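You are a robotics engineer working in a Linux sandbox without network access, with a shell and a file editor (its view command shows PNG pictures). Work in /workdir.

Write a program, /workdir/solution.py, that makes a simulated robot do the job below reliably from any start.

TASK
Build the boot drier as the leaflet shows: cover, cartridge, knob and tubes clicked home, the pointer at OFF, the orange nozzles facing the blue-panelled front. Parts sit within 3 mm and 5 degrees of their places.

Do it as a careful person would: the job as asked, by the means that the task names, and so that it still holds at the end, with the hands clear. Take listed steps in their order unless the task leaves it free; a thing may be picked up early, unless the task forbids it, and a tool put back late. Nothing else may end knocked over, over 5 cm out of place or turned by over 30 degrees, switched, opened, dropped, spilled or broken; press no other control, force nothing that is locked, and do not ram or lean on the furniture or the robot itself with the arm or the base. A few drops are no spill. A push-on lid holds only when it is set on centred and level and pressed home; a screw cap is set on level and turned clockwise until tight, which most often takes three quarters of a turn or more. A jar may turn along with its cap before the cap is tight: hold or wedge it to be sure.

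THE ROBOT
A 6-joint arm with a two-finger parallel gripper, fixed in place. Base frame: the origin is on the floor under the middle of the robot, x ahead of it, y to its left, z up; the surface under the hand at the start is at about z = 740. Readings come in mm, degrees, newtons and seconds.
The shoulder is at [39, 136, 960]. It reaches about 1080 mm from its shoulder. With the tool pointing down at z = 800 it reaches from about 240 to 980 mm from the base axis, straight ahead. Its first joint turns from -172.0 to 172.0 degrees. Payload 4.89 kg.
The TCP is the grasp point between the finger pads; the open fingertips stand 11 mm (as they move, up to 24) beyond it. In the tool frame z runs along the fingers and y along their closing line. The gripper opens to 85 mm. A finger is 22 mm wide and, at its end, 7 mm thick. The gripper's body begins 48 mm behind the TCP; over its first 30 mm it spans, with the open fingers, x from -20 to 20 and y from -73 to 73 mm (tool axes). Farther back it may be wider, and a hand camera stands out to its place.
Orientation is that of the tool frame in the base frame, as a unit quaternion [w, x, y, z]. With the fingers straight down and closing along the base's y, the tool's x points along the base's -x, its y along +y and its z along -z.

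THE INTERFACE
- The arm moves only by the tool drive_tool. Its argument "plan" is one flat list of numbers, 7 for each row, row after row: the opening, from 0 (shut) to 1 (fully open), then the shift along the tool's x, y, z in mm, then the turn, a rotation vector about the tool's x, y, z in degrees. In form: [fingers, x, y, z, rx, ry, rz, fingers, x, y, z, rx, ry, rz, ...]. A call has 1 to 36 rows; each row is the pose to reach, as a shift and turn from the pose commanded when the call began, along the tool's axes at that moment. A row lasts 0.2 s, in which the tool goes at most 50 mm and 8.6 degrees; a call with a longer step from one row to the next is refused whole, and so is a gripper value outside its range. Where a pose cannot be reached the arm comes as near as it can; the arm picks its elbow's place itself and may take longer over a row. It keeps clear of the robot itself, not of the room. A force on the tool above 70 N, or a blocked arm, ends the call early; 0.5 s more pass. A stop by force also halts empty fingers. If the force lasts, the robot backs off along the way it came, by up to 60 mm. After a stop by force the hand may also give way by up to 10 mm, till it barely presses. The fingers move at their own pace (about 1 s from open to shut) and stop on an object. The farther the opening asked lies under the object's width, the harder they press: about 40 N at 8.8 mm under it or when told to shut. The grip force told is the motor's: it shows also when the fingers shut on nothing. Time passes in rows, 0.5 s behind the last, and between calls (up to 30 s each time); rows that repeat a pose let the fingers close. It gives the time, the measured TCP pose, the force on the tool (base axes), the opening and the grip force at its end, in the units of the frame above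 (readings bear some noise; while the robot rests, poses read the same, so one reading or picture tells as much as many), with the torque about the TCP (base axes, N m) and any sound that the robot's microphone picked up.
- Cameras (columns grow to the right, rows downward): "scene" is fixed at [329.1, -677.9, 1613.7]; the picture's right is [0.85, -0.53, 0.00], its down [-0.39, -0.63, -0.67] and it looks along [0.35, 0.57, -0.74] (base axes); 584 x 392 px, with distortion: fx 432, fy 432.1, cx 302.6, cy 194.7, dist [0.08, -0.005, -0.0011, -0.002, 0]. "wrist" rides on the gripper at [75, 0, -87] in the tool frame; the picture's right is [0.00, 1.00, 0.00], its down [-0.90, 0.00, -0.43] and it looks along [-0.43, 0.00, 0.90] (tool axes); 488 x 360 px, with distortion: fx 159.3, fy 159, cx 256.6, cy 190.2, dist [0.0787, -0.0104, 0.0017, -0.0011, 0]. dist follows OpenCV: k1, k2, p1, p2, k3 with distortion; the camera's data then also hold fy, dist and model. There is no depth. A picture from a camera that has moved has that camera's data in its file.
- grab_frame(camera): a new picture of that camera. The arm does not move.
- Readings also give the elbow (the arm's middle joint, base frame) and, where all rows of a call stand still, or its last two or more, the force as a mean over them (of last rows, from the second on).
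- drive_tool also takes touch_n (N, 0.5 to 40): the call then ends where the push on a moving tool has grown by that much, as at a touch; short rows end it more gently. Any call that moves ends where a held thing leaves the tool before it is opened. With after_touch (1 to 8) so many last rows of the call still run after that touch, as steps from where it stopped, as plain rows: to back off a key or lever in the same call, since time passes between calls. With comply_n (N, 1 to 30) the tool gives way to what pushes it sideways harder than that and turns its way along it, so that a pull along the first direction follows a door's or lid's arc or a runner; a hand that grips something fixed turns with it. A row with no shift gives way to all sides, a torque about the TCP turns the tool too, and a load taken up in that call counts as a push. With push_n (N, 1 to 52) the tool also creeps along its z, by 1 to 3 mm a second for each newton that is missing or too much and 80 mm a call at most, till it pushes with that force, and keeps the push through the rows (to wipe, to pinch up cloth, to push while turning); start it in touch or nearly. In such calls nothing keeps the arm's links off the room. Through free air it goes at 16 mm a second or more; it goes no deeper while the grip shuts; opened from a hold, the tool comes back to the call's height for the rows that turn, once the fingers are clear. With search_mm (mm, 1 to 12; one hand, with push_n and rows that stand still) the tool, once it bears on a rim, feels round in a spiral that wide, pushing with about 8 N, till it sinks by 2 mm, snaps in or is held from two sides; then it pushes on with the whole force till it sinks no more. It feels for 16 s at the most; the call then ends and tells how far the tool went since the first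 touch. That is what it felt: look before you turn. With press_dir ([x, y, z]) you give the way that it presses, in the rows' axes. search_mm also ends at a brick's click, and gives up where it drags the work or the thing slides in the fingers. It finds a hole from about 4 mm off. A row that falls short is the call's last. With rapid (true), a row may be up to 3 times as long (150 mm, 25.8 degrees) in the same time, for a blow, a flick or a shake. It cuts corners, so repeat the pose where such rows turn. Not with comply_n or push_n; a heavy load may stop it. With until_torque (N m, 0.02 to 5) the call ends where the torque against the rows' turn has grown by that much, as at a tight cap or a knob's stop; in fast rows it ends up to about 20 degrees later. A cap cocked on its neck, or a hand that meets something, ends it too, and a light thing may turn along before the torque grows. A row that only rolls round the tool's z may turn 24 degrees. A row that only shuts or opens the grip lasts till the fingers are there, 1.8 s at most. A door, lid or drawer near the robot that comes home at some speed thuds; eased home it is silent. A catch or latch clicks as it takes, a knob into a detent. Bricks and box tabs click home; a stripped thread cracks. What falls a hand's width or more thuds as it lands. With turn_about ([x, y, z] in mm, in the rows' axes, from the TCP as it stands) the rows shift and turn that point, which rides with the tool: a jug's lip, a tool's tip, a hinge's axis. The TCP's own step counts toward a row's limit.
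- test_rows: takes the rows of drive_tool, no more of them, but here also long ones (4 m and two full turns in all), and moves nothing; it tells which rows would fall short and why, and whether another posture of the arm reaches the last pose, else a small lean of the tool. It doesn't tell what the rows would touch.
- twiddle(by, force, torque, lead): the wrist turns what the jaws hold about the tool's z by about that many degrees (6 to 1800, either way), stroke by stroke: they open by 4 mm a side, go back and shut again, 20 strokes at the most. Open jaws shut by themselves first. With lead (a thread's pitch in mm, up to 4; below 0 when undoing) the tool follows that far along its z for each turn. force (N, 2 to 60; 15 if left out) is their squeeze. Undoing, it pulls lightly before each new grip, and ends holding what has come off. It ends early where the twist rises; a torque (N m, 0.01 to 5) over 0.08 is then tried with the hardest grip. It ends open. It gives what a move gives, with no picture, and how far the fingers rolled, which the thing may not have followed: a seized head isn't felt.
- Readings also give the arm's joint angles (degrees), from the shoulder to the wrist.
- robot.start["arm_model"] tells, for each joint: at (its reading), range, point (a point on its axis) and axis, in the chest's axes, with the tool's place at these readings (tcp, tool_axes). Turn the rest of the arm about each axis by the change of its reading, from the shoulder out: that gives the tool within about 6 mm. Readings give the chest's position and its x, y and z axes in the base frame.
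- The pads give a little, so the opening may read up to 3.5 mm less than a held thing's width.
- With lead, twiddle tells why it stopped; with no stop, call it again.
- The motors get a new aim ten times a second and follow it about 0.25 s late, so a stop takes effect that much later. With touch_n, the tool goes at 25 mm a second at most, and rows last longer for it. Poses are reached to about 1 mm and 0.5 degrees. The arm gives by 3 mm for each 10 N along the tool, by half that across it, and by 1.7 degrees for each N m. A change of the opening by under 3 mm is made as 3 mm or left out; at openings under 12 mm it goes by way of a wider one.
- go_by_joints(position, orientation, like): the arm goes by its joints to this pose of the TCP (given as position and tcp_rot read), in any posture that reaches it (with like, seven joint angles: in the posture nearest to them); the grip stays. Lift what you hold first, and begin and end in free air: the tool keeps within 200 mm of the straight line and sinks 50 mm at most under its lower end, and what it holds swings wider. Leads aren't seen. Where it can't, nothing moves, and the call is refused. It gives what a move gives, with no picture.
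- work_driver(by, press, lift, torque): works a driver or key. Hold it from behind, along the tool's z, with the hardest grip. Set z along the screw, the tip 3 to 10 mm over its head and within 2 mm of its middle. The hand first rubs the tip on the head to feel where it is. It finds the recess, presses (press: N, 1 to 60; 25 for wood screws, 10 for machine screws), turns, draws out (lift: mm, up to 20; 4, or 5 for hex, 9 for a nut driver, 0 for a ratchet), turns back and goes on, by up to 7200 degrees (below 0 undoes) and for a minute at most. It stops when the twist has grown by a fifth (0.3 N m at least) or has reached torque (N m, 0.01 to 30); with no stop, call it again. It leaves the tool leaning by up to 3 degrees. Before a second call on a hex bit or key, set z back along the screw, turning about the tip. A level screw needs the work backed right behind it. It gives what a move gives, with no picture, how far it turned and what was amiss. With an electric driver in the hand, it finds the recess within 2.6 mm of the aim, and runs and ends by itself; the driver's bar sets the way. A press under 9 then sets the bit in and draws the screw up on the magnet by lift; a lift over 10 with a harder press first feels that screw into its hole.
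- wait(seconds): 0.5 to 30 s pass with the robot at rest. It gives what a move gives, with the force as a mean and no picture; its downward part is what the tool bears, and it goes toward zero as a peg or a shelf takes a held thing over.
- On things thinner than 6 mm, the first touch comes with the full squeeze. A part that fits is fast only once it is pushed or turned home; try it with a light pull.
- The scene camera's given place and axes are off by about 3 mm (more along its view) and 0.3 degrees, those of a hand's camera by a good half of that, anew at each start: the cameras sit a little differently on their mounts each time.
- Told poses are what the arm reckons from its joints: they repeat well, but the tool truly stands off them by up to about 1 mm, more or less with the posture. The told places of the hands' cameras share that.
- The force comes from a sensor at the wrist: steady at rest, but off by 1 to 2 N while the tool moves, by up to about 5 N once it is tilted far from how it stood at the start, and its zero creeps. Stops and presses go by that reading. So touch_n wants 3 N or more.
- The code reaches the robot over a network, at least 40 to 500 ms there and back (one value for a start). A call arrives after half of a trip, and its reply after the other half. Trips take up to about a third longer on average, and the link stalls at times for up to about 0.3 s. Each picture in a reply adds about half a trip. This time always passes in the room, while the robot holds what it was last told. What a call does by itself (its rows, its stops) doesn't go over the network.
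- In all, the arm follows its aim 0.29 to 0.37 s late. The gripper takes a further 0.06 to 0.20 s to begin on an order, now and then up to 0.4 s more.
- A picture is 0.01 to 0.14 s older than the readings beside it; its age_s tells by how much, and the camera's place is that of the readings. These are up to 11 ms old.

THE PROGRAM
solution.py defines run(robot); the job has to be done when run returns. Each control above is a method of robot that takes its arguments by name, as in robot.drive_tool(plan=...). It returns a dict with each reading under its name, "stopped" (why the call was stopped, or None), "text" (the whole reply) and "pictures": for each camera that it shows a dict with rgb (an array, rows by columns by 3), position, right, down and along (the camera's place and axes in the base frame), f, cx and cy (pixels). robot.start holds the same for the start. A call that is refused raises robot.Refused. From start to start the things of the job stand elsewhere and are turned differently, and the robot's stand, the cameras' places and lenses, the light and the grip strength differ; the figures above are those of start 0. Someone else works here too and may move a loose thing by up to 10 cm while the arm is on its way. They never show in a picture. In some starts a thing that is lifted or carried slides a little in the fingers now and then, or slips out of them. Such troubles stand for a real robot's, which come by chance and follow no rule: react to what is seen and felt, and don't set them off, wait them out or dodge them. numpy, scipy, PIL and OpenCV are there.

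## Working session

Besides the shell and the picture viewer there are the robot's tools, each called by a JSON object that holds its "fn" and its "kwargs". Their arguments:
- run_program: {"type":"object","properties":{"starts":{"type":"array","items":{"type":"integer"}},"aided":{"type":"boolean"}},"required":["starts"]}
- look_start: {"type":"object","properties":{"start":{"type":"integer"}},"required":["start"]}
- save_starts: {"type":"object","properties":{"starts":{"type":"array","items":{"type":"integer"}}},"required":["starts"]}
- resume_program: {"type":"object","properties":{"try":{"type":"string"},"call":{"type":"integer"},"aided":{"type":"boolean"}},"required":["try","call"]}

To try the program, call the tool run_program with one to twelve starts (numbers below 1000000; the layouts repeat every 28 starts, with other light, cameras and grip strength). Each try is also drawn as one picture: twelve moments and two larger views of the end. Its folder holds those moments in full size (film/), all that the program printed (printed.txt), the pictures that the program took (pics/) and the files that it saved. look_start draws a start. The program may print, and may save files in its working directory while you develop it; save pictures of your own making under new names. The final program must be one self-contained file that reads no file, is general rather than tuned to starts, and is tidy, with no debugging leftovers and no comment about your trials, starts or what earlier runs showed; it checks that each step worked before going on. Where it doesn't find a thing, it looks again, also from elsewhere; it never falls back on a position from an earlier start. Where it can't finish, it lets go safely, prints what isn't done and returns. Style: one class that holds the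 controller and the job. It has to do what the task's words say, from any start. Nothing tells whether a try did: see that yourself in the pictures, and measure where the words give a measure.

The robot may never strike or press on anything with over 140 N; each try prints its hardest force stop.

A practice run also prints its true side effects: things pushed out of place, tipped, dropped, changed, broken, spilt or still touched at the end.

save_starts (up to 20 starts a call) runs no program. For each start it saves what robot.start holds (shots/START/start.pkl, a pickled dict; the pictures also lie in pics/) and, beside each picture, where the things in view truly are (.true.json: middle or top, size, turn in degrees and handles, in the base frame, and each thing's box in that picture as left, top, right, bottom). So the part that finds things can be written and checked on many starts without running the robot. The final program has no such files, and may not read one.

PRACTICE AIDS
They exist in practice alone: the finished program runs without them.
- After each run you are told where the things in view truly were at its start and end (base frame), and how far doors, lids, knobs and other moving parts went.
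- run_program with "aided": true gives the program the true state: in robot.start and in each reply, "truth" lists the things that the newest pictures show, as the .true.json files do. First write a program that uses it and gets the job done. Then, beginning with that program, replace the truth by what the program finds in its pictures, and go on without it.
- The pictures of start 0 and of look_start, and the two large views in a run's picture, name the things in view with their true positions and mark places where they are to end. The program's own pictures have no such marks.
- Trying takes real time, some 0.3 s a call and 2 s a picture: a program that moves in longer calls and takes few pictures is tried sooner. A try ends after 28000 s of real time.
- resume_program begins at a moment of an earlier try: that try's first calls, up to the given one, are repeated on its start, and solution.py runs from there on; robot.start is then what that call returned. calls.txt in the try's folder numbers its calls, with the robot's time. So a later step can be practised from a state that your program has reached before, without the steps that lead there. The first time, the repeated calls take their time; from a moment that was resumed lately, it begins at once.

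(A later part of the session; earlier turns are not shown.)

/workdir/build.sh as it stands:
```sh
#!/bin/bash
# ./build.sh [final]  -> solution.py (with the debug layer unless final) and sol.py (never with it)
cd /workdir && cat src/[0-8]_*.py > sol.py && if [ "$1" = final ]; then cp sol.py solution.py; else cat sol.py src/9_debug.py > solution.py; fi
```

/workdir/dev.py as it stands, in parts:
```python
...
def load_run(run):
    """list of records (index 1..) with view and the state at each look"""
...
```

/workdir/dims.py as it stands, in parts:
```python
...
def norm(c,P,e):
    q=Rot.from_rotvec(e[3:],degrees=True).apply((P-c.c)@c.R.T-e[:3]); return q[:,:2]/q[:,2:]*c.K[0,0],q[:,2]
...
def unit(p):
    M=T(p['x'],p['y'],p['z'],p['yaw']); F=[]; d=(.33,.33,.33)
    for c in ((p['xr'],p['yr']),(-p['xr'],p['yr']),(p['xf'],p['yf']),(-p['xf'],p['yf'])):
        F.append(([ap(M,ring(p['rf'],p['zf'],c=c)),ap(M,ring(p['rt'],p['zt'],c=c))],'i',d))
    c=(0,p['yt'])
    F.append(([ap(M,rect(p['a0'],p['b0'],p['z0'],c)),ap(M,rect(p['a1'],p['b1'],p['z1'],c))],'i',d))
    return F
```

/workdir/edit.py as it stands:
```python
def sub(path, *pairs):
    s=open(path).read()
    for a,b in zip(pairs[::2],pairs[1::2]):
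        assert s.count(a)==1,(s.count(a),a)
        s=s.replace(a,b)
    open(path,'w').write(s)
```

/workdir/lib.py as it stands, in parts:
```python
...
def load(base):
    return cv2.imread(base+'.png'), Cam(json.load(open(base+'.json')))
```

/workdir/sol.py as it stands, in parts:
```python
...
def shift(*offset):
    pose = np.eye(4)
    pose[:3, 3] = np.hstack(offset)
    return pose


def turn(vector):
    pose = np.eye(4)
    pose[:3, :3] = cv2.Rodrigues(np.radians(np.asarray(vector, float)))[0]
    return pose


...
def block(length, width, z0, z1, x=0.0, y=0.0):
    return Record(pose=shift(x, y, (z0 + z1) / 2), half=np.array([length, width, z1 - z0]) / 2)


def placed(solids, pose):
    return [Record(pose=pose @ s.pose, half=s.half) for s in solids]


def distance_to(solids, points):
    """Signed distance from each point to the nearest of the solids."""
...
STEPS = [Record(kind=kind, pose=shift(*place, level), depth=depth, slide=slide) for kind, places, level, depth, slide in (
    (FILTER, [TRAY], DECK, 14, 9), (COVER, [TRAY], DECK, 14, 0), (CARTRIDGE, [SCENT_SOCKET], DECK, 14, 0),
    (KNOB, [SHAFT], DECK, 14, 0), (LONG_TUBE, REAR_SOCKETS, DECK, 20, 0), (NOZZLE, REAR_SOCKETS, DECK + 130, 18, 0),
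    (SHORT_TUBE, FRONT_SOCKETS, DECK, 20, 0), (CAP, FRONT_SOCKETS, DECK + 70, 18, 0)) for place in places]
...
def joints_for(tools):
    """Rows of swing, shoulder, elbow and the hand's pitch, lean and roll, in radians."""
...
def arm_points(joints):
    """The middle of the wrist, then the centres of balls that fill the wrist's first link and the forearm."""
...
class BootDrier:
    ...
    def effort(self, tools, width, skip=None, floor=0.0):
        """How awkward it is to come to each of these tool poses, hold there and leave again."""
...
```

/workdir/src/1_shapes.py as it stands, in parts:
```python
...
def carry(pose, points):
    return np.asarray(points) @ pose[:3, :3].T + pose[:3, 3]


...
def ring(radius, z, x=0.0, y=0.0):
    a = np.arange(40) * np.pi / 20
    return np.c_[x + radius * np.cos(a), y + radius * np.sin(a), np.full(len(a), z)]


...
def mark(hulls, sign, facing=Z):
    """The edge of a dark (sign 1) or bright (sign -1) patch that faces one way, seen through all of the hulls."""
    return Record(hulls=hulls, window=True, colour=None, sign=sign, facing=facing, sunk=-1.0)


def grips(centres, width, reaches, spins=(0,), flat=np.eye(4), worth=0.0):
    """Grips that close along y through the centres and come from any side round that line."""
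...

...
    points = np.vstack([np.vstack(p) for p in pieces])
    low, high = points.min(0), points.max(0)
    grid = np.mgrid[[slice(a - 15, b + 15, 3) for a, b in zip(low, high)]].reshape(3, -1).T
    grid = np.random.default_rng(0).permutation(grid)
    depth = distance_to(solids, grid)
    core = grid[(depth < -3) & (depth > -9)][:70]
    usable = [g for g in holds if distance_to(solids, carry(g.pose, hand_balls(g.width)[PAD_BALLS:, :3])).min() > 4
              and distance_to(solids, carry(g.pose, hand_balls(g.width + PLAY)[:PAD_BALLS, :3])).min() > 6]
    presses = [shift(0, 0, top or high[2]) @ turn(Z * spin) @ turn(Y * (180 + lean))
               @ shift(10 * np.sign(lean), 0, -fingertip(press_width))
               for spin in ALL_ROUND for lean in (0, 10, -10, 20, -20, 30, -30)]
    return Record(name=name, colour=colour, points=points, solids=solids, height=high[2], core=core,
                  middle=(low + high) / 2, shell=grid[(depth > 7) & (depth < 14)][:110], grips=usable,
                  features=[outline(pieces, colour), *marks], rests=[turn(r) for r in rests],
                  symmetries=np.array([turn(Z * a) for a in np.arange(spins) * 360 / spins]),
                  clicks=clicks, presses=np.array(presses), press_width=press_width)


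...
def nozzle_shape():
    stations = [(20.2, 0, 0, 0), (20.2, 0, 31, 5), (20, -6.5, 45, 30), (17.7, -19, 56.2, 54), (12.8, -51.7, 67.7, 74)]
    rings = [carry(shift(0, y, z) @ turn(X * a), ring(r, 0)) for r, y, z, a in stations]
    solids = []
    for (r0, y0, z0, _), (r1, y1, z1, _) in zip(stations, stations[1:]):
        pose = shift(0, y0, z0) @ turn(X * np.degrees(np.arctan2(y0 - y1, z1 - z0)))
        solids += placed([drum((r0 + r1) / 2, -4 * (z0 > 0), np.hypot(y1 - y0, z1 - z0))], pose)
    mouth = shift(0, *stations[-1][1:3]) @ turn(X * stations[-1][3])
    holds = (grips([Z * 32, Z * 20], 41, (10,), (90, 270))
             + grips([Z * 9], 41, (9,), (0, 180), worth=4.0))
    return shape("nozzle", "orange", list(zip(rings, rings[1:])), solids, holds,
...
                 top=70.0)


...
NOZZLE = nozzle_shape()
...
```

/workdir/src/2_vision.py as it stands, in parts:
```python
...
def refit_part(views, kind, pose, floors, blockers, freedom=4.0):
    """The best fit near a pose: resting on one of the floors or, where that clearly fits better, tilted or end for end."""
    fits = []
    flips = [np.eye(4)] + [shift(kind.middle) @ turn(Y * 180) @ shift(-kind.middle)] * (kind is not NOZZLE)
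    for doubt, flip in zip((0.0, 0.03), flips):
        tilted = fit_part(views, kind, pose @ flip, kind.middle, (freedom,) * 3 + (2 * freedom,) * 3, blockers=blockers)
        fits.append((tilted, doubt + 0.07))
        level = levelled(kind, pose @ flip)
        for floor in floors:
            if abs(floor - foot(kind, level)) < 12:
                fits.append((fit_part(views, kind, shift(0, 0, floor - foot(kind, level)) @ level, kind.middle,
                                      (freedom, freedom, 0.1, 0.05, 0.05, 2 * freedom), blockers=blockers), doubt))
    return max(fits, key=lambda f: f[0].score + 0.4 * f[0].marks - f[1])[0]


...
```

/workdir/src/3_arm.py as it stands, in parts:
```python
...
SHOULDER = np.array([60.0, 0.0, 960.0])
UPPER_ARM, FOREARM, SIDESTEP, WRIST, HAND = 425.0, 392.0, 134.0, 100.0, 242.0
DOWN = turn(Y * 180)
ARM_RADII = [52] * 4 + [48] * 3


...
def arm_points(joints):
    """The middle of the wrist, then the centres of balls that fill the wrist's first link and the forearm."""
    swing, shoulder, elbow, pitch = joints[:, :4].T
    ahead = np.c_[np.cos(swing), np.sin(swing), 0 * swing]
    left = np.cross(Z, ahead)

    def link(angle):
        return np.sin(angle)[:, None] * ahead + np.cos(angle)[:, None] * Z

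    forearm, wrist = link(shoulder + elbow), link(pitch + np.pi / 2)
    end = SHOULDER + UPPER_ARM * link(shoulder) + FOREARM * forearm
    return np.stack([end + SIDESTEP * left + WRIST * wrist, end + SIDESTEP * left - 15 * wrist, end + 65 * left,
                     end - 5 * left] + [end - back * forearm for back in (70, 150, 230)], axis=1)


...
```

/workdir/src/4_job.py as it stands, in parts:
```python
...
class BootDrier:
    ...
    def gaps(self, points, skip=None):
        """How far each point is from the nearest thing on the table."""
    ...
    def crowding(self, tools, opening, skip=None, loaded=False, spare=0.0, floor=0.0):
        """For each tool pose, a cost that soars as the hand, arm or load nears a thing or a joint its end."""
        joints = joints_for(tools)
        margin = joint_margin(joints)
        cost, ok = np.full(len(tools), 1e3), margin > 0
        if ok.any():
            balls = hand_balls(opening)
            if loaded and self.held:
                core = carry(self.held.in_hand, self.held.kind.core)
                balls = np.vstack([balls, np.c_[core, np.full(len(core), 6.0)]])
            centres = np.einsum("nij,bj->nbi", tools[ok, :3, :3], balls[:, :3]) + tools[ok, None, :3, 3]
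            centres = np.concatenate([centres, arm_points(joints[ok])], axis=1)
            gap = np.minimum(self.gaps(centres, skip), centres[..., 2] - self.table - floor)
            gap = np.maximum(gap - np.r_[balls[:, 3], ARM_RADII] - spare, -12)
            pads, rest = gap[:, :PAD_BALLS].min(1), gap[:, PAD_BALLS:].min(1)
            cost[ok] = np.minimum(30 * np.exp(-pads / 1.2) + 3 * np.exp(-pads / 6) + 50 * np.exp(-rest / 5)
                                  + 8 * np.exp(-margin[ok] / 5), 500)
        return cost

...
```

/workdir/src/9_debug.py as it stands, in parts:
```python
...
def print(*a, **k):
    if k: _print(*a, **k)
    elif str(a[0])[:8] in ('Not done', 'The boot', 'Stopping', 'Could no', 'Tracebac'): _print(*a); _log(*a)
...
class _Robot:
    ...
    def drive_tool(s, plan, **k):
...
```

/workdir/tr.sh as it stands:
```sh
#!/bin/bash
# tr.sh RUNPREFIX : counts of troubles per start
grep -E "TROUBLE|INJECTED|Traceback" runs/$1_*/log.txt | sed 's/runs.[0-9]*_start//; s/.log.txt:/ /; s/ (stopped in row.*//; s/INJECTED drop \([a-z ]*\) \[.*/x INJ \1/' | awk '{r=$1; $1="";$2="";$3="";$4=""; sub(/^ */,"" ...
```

View /workdir/tmp/a.png

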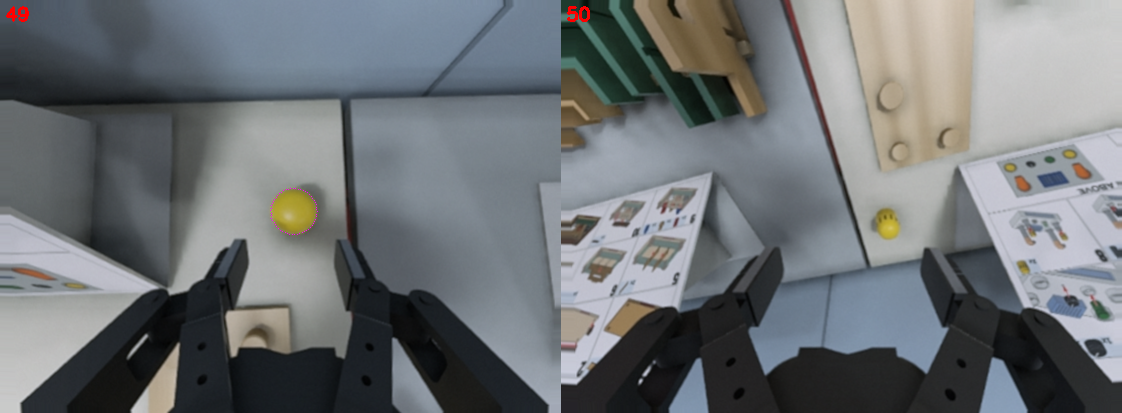

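```bash
cd /workdir && cat > solution.py <<'EOF'
def run(robot):
    print(robot.start['text'][:900])
    o=robot.drive_tool(plan=[0.]*14); print(o['text'][:400])
EOF
python3 - <<'EOF'
from dev import *; from sol import *
d=load_run('016_start11')(49); print(d.tool.round(2), d.width); print(carry(d.tool,[0,0,70]))
EOF
```

```text
[[ 8.700e-01 -3.000e-02  5.000e-01  8.168e+02]
 [-2.000e-02 -1.000e+00 -2.000e-02 -5.892e+02]
 [ 5.000e-01  1.000e-02 -8.700e-01  8.408e+02]
 [ 0.000e+00  0.000e+00  0.000e+00  1.000e+00]] 56.3
[ 851.79657165 -590.65361936  780.19367225]
```

{"fn": "resume_program", "kwargs": {"try": "016_start11", "call": 275, "aided": true}}

```text
start 11: the program ran to its end; ended at 777 s after 1 calls; force stops 0; side effects: wj head long0 is still touched; wj head short1 is still touched; picture: runs/017_start11/film.png
truly, at the start (base frame, mm): blower unit middle [500.0, -247.0, 783.0], turned 92.0 degrees; orange boot nozzle middle [605.0, 62.0, 788.0], turned -92.0 degrees; orange boot nozzle middle [641.0, -554.0, 788.0], turned -89.0 degrees; yellow glove cap middle [658.0, -280.0, 767.0], turned -51.0 degrees; yellow glove cap middle [857.0, -592.0, 767.0], turned -115.0 degrees; air filter middle [292.0, -391.0, 751.0], turned -120.0 degrees; long tube middle [697.0, 59.0, 822.0], turned -92.0 degrees; long tube middle [733.0, -552.0, 822.0], turned -89.0 degrees; short tube middle [695.0, -15.0, 792.0], turned -92.0 degrees; short tube middle [731.0, -478.0, 792.0], turned -89.0 degrees; blue filter cover middle [482.0, 28.0, 762.0], turned -92.0 degrees; green scent cartridge middle [583.0, -464.0, 763.0], turned -95.0 degrees; timer knob middle [506.0, -483.0, 758.0], turned -89.0 degrees; blue side brush middle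 [550.0, 171.0, 773.0], turned -90.0 degrees; cover board middle [581.0, 25.0, 752.0], turned -92.0 degrees; blue side brush middle [550.0, 259.0, 773.0], turned -90.0 degrees
truly, at the end (base frame, mm): blower unit middle [499.0, -247.0, 783.0], turned 91.0 degrees; orange boot nozzle middle [468.0, -352.0, 976.0], turned 92.0 degrees; yellow glove cap middle [858.0, -593.0, 768.0], turned -115.0 degrees; air filter middle [455.0, -248.0, 817.0], turned -88.0 degrees; long tube middle [451.0, -353.0, 880.0], turned -90.0 degrees; short tube middle [547.0, -133.0, 850.0], turned -78.0 degrees; short tube middle [553.0, -357.0, 850.0], turned -89.0 degrees; blue filter cover middle [455.0, -248.0, 820.0], turned -89.0 degrees; filter board middle [617.0, -517.0, 752.0], turned -89.0 degrees; leaflet middle [879.0, -250.0, 873.0], turned -90.0 degrees; handle board middle [510.0, -730.0, 813.0], turned 0.0 degrees; long green panel middle [510.0, -770.0, 769.0], turned 0.0 degrees; long green panel middle [510.0, -810.0, 769.0], turned 0.0 degrees; short green panel middle [510.0, -850.0, 769.0], turned 0.0 degrees; panel rest middle [510.0, -850.0, 750.0], turned -90.0 degrees
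time: 774.1
position: [845.2, -592.8, 798.2]
tcp_rot: [0.002, 0.965, -0.007, 0.261]
wrist_force: [-0.2, 0.7, 0.2]
wrist_torque: [-0.16, -0.03, -0.05]
width: 56.3
gripper_force: 0.1
joint angles: [-50.4, 73.7, 0.0, 32.3, 126.7, 67.5, 134.6]
elbow: [326.1, -310.0, 1080.0]
joints allow a turn about the tool's z of: [40.0, -310.0]
the upper arm leant on something, up to 75 N
chest position: [-0.2, -0.2, 960.0]
chest axes: [[1.0, 0.0001, 0.0002], [-0.0001, 1.0, 0.0001], [-0.0002, -0.0001, 1.0]]
hardest press of base, trunk or arm so far: 73 N
stops so far: 1
stopped in row 8: the arm was blocked (upper arm on something outside); the commanded pose is now the measured one
time: 776.9
position: [845.4, -592.4, 798.4]
tcp_rot: [0.002, 0.965, -0.007, 0.261]
wrist_force: [-0.4, 1.0, 0.2]
mean force: [-0.1, 0.87, 0.3]
wrist_torque: [-0.2, -0.04, -0.08]
width: 39.7
gripper_force: 36.7
joint angles: [-50.4, 73.6, 0.0, 32.4, 126.7, 67.5, 134.6]
elbow: [326.1, -309.1, 1080.0]
joints allow a turn about the tool's z of: [40.0, -310.0]
the upper arm leant on something, up to 1
```

```bash
cd /workdir && python3 - <<'EOF'
from edit import sub
sub('src/3_arm.py',
'''ARM_RADII = [52] * 4 + [48] * 3
''','''ARM_RADII = [52] * 4 + [48] * 4 + [62] * 6
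''',
'''    """The middle of the wrist, then the centres of balls that fill the wrist's first link and the forearm."""''',
'''    """The middle of the wrist, then the centres of balls that fill its first link, forearm, elbow and upper arm."""''',
'''    forearm, wrist = link(shoulder + elbow), link(pitch + np.pi / 2)
    end = SHOULDER + UPPER_ARM * link(shoulder) + FOREARM * forearm
    return np.stack([end + SIDESTEP * left + WRIST * wrist, end + SIDESTEP * left - 15 * wrist, end + 65 * left,
                     end - 5 * left] + [end - back * forearm for back in (70, 150, 230)], axis=1)
''','''    upper_arm, forearm, wrist = link(shoulder), link(shoulder + elbow), link(pitch + np.pi / 2)
    bend = SHOULDER + UPPER_ARM * upper_arm
    end = bend + FOREARM * forearm
    points = [end + SIDESTEP * left + WRIST * wrist, end + SIDESTEP * left - 15 * wrist, end + 65 * left, end - 5 * left]
    points += [end - back * forearm for back in (70, 150, 230, 310)] + [bend + out * left for out in (20, 85, 150)]
    return np.stack(points + [bend + SIDESTEP * left - back * upper_arm for back in (65, 130, 195)], axis=1)
''')
sub('src/4_job.py',
'''            gap = np.minimum(self.gaps(centres, skip), centres[..., 2] - self.table - floor)
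''','''            floors = self.table + np.r_[np.full(len(balls), floor), np.zeros(len(ARM_RADII))]
            gap = np.minimum(self.gaps(centres, skip), centres[..., 2] - floors)
''')
EOF
./build.sh; cat t14.py
```

```text
import pickle,time,sys
from sol import *; from dev import *
K={k.name:k for k in (FILTER,COVER,CARTRIDGE,KNOB,CAP,LONG_TUBE,SHORT_TUBE,NOZZLE)}
def world(n):
    S=pickle.load(open(f'shots/{n}/start.pkl','rb')); b=BootDrier(Record(start=S))
    for t in truth(n):
        name=NAMES.get(t['name'])
        if name=='unit': b.unit=shift(*t['centre'][:2],740)@turn(Z*t['yaw'])
        elif name:
            k=K[name]; R=turn(Z*t['yaw'])@(turn(Y*87) if t['tilt']>60 else np.eye(4))
            b.loose.append(Record(kind=k,pose=shift(t['centre'])@R@shift(-k.middle),views=[]))

    u=b.unit[:2,3]; b.spots=np.array([[*(u*(1-230/np.linalg.norm(u))),150]])
    return b
if __name__=='__main__':
  for n in map(int,sys.argv[1:]):
    b=world(n); s=''; t0=time.time()
    for step in STEPS:
        p=b.find(step)
        try:
            g,w,target=b.choose_grip(p,step); T=p.pose@g
            ch=b.unit@step.pose@step.kind.symmetries@g; e=b.effort(ch,w,p)
            s+=f" {step.kind.name[:4]}:{angle_between(T[:3,2],-Z):.0f}/{b.effort(T[None],w,p)[0]:.0f}>{angle_between(g[:3,2],-Z):.0f}/{e.min():.0f}{'' if target is step else '*'}"
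        except RuntimeError as e: s+=f' {step.kind.name}:FAIL'
        b.forget(p); b.last_seen=None; b.done.append(b.todo.pop(0))
    print(n,s,f'{time.time()-t0:.0f}s')
```

```bash
cd /workdir && python3 - <<'EOF'
from edit import sub
sub('t14.py','''
    u=b.unit[:2,3]''','''        elif t['name']=='leaflet': b.fixtures+=placed([block(30,424,-150,152,13,0)],shift(t['centre'])@turn(Z*(t['yaw']+90))@turn(Y*30))
    u=b.unit[:2,3]''',
'''            s+=f" {step.kind.name[:4]}:''','''            if b.effort(T[None],w,p)[0]>9 or e.min()>9 or target is not step: s+=f" {step.kind.name[:4]}:''')
from sol import *
U=shift(499,-247,740)@turn(Z*91)
S=[s for st in STEPS[:11] for s in placed(st.kind.solids,U@st.pose)]
T=shift(845.2,-592.8,798.2); T[:3,:3]=Rotation.from_quat([.965,-.007,.261,.002]).as_matrix()
print((distance_to(S,arm_points(joints_for(T))[0])-ARM_RADII).round())
EOF
python3 t14.py $(seq 0 2 27) > tmp/o1 & python3 t14.py $(seq 1 2 27) > tmp/o2; wait; cat tmp/o1 tmp/o2 | sort -n
```

```text
[231. 116. 148. 183. 138.  76.  37.  49.  82.  71.  39.  31.  43.  81.]
0  filt:0/2>0/500 cove:0/4>0/10 cart:35/14>52/71* 13s
1  filt:0/1>0/500 cove:0/1>0/11 cart:27/25>60/13 13s
2  filt:0/1>0/500 cove:0/1>0/10 13s
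3  filt:0/1>0/500 cove:0/0>0/11 cart:3/5>90/1022* 14s
4  filt:0/1>0/500 cove:0/0>0/10 13s
5  filt:0/1>0/500 cove:0/1>0/10 14s
6  filt:0/1>0/500 cove:0/1>0/10 12s
7  filt:0/0>0/500 cove:0/1>0/10 cart:27/5>60/13 11s
8  filt:0/1>0/500 cove:0/1>0/10 12s
9  filt:0/1>0/500 cove:0/4>0/12 12s
10  filt:0/1>0/500 cove:0/1>0/11 12s
11  filt:0/1>0/500 cove:0/1>0/10 cart:27/24>60/13 13s
12  filt:0/1>0/500 cove:0/1>0/11 cart:3/8>90/1022* 13s
13  filt:0/2>0/500 cove:0/1>0/10 14s
14  filt:0/3>0/500 cove:0/1>0/10 13s
15  filt:0/2>0/500 cove:0/1>0/11 14s
16  filt:0/1>0/500 cove:0/1>0/10 cart:3/4>90/1022* 13s
17  filt:10/9>10/501 cove:0/1>0/11 12s
18  filt:0/1>0/500 cove:0/1>0/11 10s
19  filt:0/1>0/500 cove:0/1>0/11 cart:35/7>52/11 9s
20  filt:30/13>30/505 cove:0/1>0/11 cart:3/1>90/1022* 13s
21  filt:0/1>0/500 cove:0/1>0/10 cart:3/4>90/1022* 12s
22  filt:0/1>0/500 cove:0/3>0/10 cart:3/2>90/1022* cap:20/54>20/7 14s
23  filt:0/1>0/500 cove:0/1>0/11 11s
24  filt:0/1>0/500 cove:0/1>0/11 cart:27/37>60/13 11s
25  filt:0/0>0/500 cove:0/0>0/10 11s
26  filt:0/1>0/500 cove:0/1>0/10 11s
27  filt:0/1>0/500 cove:0/0>0/11 11s
```

```bash
cd /workdir && ls runs/017_start11/ runs/017_start11/film | head -30; python3 -c "
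import cv2; I=cv2.imread('runs/017_start11/film.png'); print(I.shape); h=I.shape[0]; cv2.imwrite('tmp/a.png',I[int(h*.55):])
import pickle; S=pickle.load(open('shots/11/start.pkl','rb')); print(S['arm_model'])"
```

```text
runs/017_start11/:
calls.txt
film
film.png
printed.txt
solution.py

runs/017_start11/film:
00_0s.png
01_26s.png
02_54s.png
03_119s.png
04_150s.png
05_201s.png
06_252s.png
07_317s.png
08_400s.png
09_524s.png
10_652s.png
11_777s.png
(1000, 1280, 3)
{'at': [-3.78, 2.09, 0.0, 108.13, 110.23, 90.04, -3.82], 'range': [[-170.0, 170.0], [-95.0, 112.0], [0.0, 0.0], [2.0, 164.0], [-66.0, 273.0], [-170.0, 170.0], [-175.0, 175.0]], 'point': [[60.0, 0.0, 0.0], [69.1, 137.7, 0.0], [69.1, 137.7, 0.0], [75.9, 6.0, 424.7], [443.0, -18.3, 289.3], [451.3, 108.4, 289.3], [551.1, 101.8, 189.3]], 'axis': [[0.0, 0.0, 1.0], [0.0659, 0.9978, 0.0], [0.0, 0.0, 0.0], [0.0659, 0.9978, 0.0], [-0.0659, -0.9978, 0.0], [-0.9978, 0.0659, -0.0002], [0.0001, -0.0007, -1.0]], 'slides': [False, False, False, False, False, False, False], 'tcp': [551.1, 101.7, 47.2], 'tool_axes': [[-1.0, -0.0007, -0.0001], [-0.0007, 1.0, -0.0007], [0.0001, -0.0007, -1.0]]}
```

View /workdir/tmp/a.png

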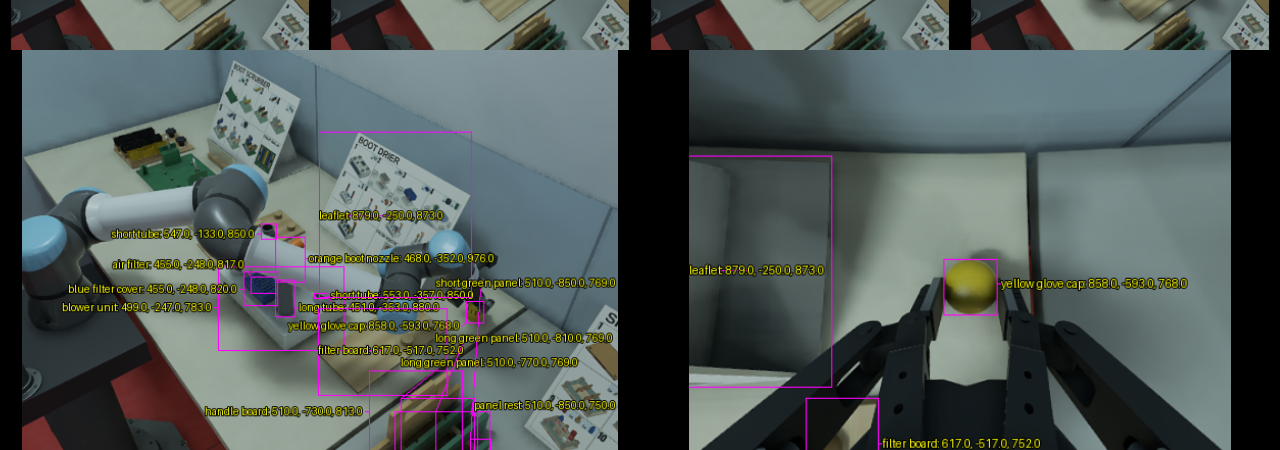

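```bash
cd /workdir && python3 - <<'EOF'
from edit import sub
sub('src/3_arm.py',
'''[52] * 4 + [48] * 4 + [62] * 6''','''[52] * 4 + [50, 54, 58, 62, 72] + [70] * 8''',
'''    points += [end - back * forearm for back in (70, 150, 230, 310)] + [bend + out * left for out in (20, 85, 150)]
    return np.stack(points + [bend + SIDESTEP * left - back * upper_arm for back in (65, 130, 195)], axis=1)
''','''    points += [end - back * forearm for back in (70, 150, 230, 310, FOREARM)]
    points += [bend + out * left - back * upper_arm for out in (105, 180) for back in (0, 60, 120, 180)]
    return np.stack(points, axis=1)
''')
EOF
./build.sh; python3 - <<'EOF'
from sol import *; from dev import *
U=shift(499,-247,740)@turn(Z*91)
S=[s for st in STEPS[:11] for s in placed(st.kind.solids,U@st.pose)]
T=shift(845.2,-592.8,798.2); T[:3,:3]=Rotation.from_quat([.965,-.007,.261,.002]).as_matrix()
print((distance_to(S,arm_points(joints_for(T))[0])-ARM_RADII).round())
for run,i in (('016_start16',47),('016_start16',59),('016_start4',52),('016_start4',56),('016_start11',73),('016_start11',81)):
    d=load_run(run)(i); S=[s for st in STEPS[:d.done] for s in placed(st.kind.solids,d.unit@st.pose)]
    print(run,i,[(distance_to(S,arm_points(joints_for(d.tool@shift(0,0,a)))[0])-ARM_RADII).min().round() for a in (0,30,50,70)])
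EOF
python3 t14.py $(seq 0 2 27) > tmp/o1 & python3 t14.py $(seq 1 2 27) > tmp/o2; wait; cat tmp/o1 tmp/o2 | sort -n | sed 's/filt:[^ ]* cove:[^ ]*//; s/cart:[^ ]*//' | grep :
```

```text
[231. 116. 148. 183. 136.  70.  27.  35.  80.  61.  45.  51.  79.  17.
  -5.   9.  47.]
016_start16 47 [np.float64(32.0), np.float64(13.0), np.float64(-1.0), np.float64(-15.0)]
016_start16 59 [np.float64(28.0), np.float64(10.0), np.float64(-4.0), np.float64(-18.0)]
016_start4 52 [np.float64(25.0), np.float64(22.0), np.float64(19.0), np.float64(13.0)]
016_start4 56 [np.float64(38.0), np.float64(33.0), np.float64(28.0), np.float64(22.0)]
016_start11 73 [np.float64(18.0), np.float64(-7.0), np.float64(-25.0), np.float64(-46.0)]
016_start11 81 [np.float64(46.0), np.float64(24.0), np.float64(7.0), np.float64(-10.0)]
11    cap:45/53>45/13 12s
22    cap:20/54>20/7 14s
```

```bash
cd /workdir && python3 - <<'EOF'
from edit import sub
sub('src/3_arm.py',
'''[52] * 4 + [50, 54, 58, 62, 72] + [70] * 8''','''[52] * 4 + [50, 54, 58, 62, 75] + [82] * 12''',
'''for out in (105, 180) for back in (0, 60, 120, 180)]''','''for out in (70, 125, 180) for back in (0, 55, 110, 165)]''')
sub('src/1_shapes.py',
'''def shape(name, colour, pieces, solids, holds, rests, spins, marks=(), clicks=False, press_width=0.0, top=None):
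''','''def shape(name, colour, pieces, solids, holds, rests, spins, marks=(), clicks=False, press_width=0.0, top=None,
          flip=None):
''',
'''    return Record(name=name, colour=colour, points=points, solids=solids, height=high[2], core=core,
''','''    if flip is None:
        flip = shift(0, 0, high[2]) @ turn(Y * 180)
    return Record(name=name, colour=colour, points=points, solids=solids, height=high[2], core=core, flip=flip,
''',
'''    holds = (grips([Z * 32, Z * 20], 41, (10,), (90, 270))
             + grips([Z * 9], 41, (9,), (0, 180), worth=4.0))
    return shape("nozzle", "orange", list(zip(rings, rings[1:])), solids, holds,
                 ([0, 0, 0], [0, 90, 0], [0, -90, 0]), 1, [mark([carry(mouth, ring(10.8, 0))], 1, mouth[:3, 2])],
                 top=70.0)
''','''    holds = (grips([Z * 32, Z * 20], 41, (10,), (90, 270)) + grips([Z * 9], 41, (9,), (0, 180), worth=4.0)
             + grips([(0, -35, 61.8)], 32, (9,), (0, 90, 180, 270), turn(X * 70), worth=12.0))
    openings = [mark([carry(mouth, ring(10.8, 0))], 1, mouth[:3, 2]), mark([ring(16.3, 0)], 1, -Z)]
    chord = mouth[:3, 3] / np.linalg.norm(mouth[:3, 3])
    return shape("nozzle", "orange", list(zip(rings, rings[1:])), solids, holds, ([0, 0, 0], [0, 90, 0], [0, -90, 0]),
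                 1, openings, top=70.0, flip=shift(mouth[:3, 3]) @ turn(180 * np.cross(X, chord)))
''')
sub('src/2_vision.py',
'''    flips = [np.eye(4)] + [shift(kind.middle) @ turn(Y * 180) @ shift(-kind.middle)] * (kind is not NOZZLE)
    for doubt, flip in zip((0.0, 0.03), flips):
''','''    for doubt, flip in ((0.0, np.eye(4)), (0.03, kind.flip)):
''')
EOF
./build.sh; python3 t27.py 016_start7:nozzle:51:53 016_start7:nozzle:54:56 016_start7:nozzle:57:59 016_start7:nozzle:78:80 016_start7:nozzle:81:88 015_start18:short_tube:57:59 015_start18:short_tube:60:67 015_start18:short_tube:69:71
```

```text
016_start7:nozzle:51:53 tumble  | s0.57 m0.46 d7 t52/114 | s0.50 m0.40 d9 t81/114 | s0.40 m0.31 d30 t36/114 | s0.17 m0.14 d22 t90/114 0.3+0.9s
016_start7:nozzle:51:53 rest  | s0.54 m0.31 d11 t72/114 | s0.37 m0.25 d13 t90/114 | s0.35 m0.21 d12 t15/114 | s0.24 m0.17 d40 t0/114 0.3+5.2s
016_start7:nozzle:54:56 tumble  | s0.57 m0.46 d12 t43/114 | s0.46 m0.37 d8 t130/114 | s0.39 m0.31 d21 t90/114 | s0.20 m0.08 d129 t146/0 0.4+1.1s
016_start7:nozzle:54:56 rest  | s0.45 m0.29 d9 t60/114 | s0.35 m0.23 d7 t14/114 | s0.36 m0.23 d31 t16/114 | s0.35 m0.21 d19 t90/114 0.3+5.1s
016_start7:nozzle:57:59 tumble  | s0.57 m0.46 d8 t34/114 | s0.47 m0.38 d10 t131/114 | s0.31 m0.25 d18 t90/114 | s0.18 m0.07 d140 t141/0 0.4+1.1s
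016_start7:nozzle:57:59 rest  | s0.46 m0.30 d11 t60/114 | s0.40 m0.26 d11 t16/114 | s0.33 m0.19 d16 t90/114 | s0.26 m0.14 d23 t8/114 0.3+4.3s
016_start7:nozzle:78:80 tumble  | s0.55 m0.45 d6 t39/114 | s0.53 m0.43 d6 t125/114 | s0.38 m0.30 d21 t90/114 | s0.17 m0.07 d130 t146/0 0.4+0.8s
016_start7:nozzle:78:80 rest  | s0.46 m0.30 d10 t59/114 | s0.37 m0.24 d7 t13/114 | s0.33 m0.19 d20 t90/114 | s0.26 m0.17 d31 t0/114 0.3+4.5s
016_start7:nozzle:81:88 tumble  | s0.46 m0.36 d6 t77/114 | s0.36 m0.28 d23 t95/114 | s0.19 m0.07 d112 t64/0 | s0.24 m0.07 d166 t137/0 0.9+1.3s
016_start7:nozzle:81:88 rest  | s0.46 m0.30 d9 t83/114 | s0.32 m0.21 d34 t21/114 | s0.40 m0.20 d6 t21/114 | s0.35 m0.19 d27 t90/114 1.3+12.3s
015_start18:short_tube:57:59 tumble  | s0.53 m0.33 d6 t81/97 | s0.18 m0.14 d382 t136/97 | s0.13 m0.08 d200 t137/97 | s0.12 m0.07 d223 t133/97 0.3+0.6s
015_start18:short_tube:57:59 rest  | s0.29 m0.15 d102 t90/97 | s0.32 m0.15 d34 t168/97 | s0.34 m0.14 d36 t169/97 | s0.21 m0.11 d196 t180/97 0.2+2.3s
015_start18:short_tube:60:67 tumble  | s0.59 m0.45 d2 t80/97 | s0.17 m0.13 d551 t159/97 | s0.13 m0.09 d534 t144/97 | s0.07 m0.05 d534 t90/97 1.0+1.0s
015_start18:short_tube:60:67 rest  | s0.59 m0.33 d2 t79/97 | s0.40 m0.21 d44 t90/0 | s0.25 m0.12 d483 t90/97 | s0.23 m0.10 d143 t90/0 1.0+4.9s
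015_start18:short_tube:69:71 tumble  | s0.29 m0.20 d372 t98/97 | s0.18 m0.13 d19 t90/97 | s0.18 m0.13 d289 t128/97 | s0.18 m0.12 d377 t131/97 0.3+0.5s
015_start18:short_tube:69:71 rest  | s0.46 m0.23 d3 t80/97 | s0.43 m0.22 d41 t85/0 | s0.35 m0.15 d240 t172/0 | s0.28 m0.14 d258 t174/97 0.2+2.5s
```

```bash
cd /workdir && ls && wc -l src/*.py
```

```text
base.py
build.sh
dev.py
dims.py
edit.py
lg.sh
lib.py
mont.py
pics
runs
shots
sol.py
solution.py
src
start0
t1.py
t10.py
t11.py
t12.py
t13.py
t14.py
t15.py
t16.py
t17.py
t18.py
t19.py
t2.py
t20.py
t21.py
t22.py
t23.py
t24.py
t25.py
t26.py
t27.py
t28.py
t3.py
t30.py
t31.py
t32.py
t33.py
t34.py
t4.py
t5.py
t6.py
t7.py
t8.py
t9.py
tmp
tr.sh
  255 src/1_shapes.py
  477 src/2_vision.py
   83 src/3_arm.py
  638 src/4_job.py
  107 src/9_debug.py
 1560 total
```

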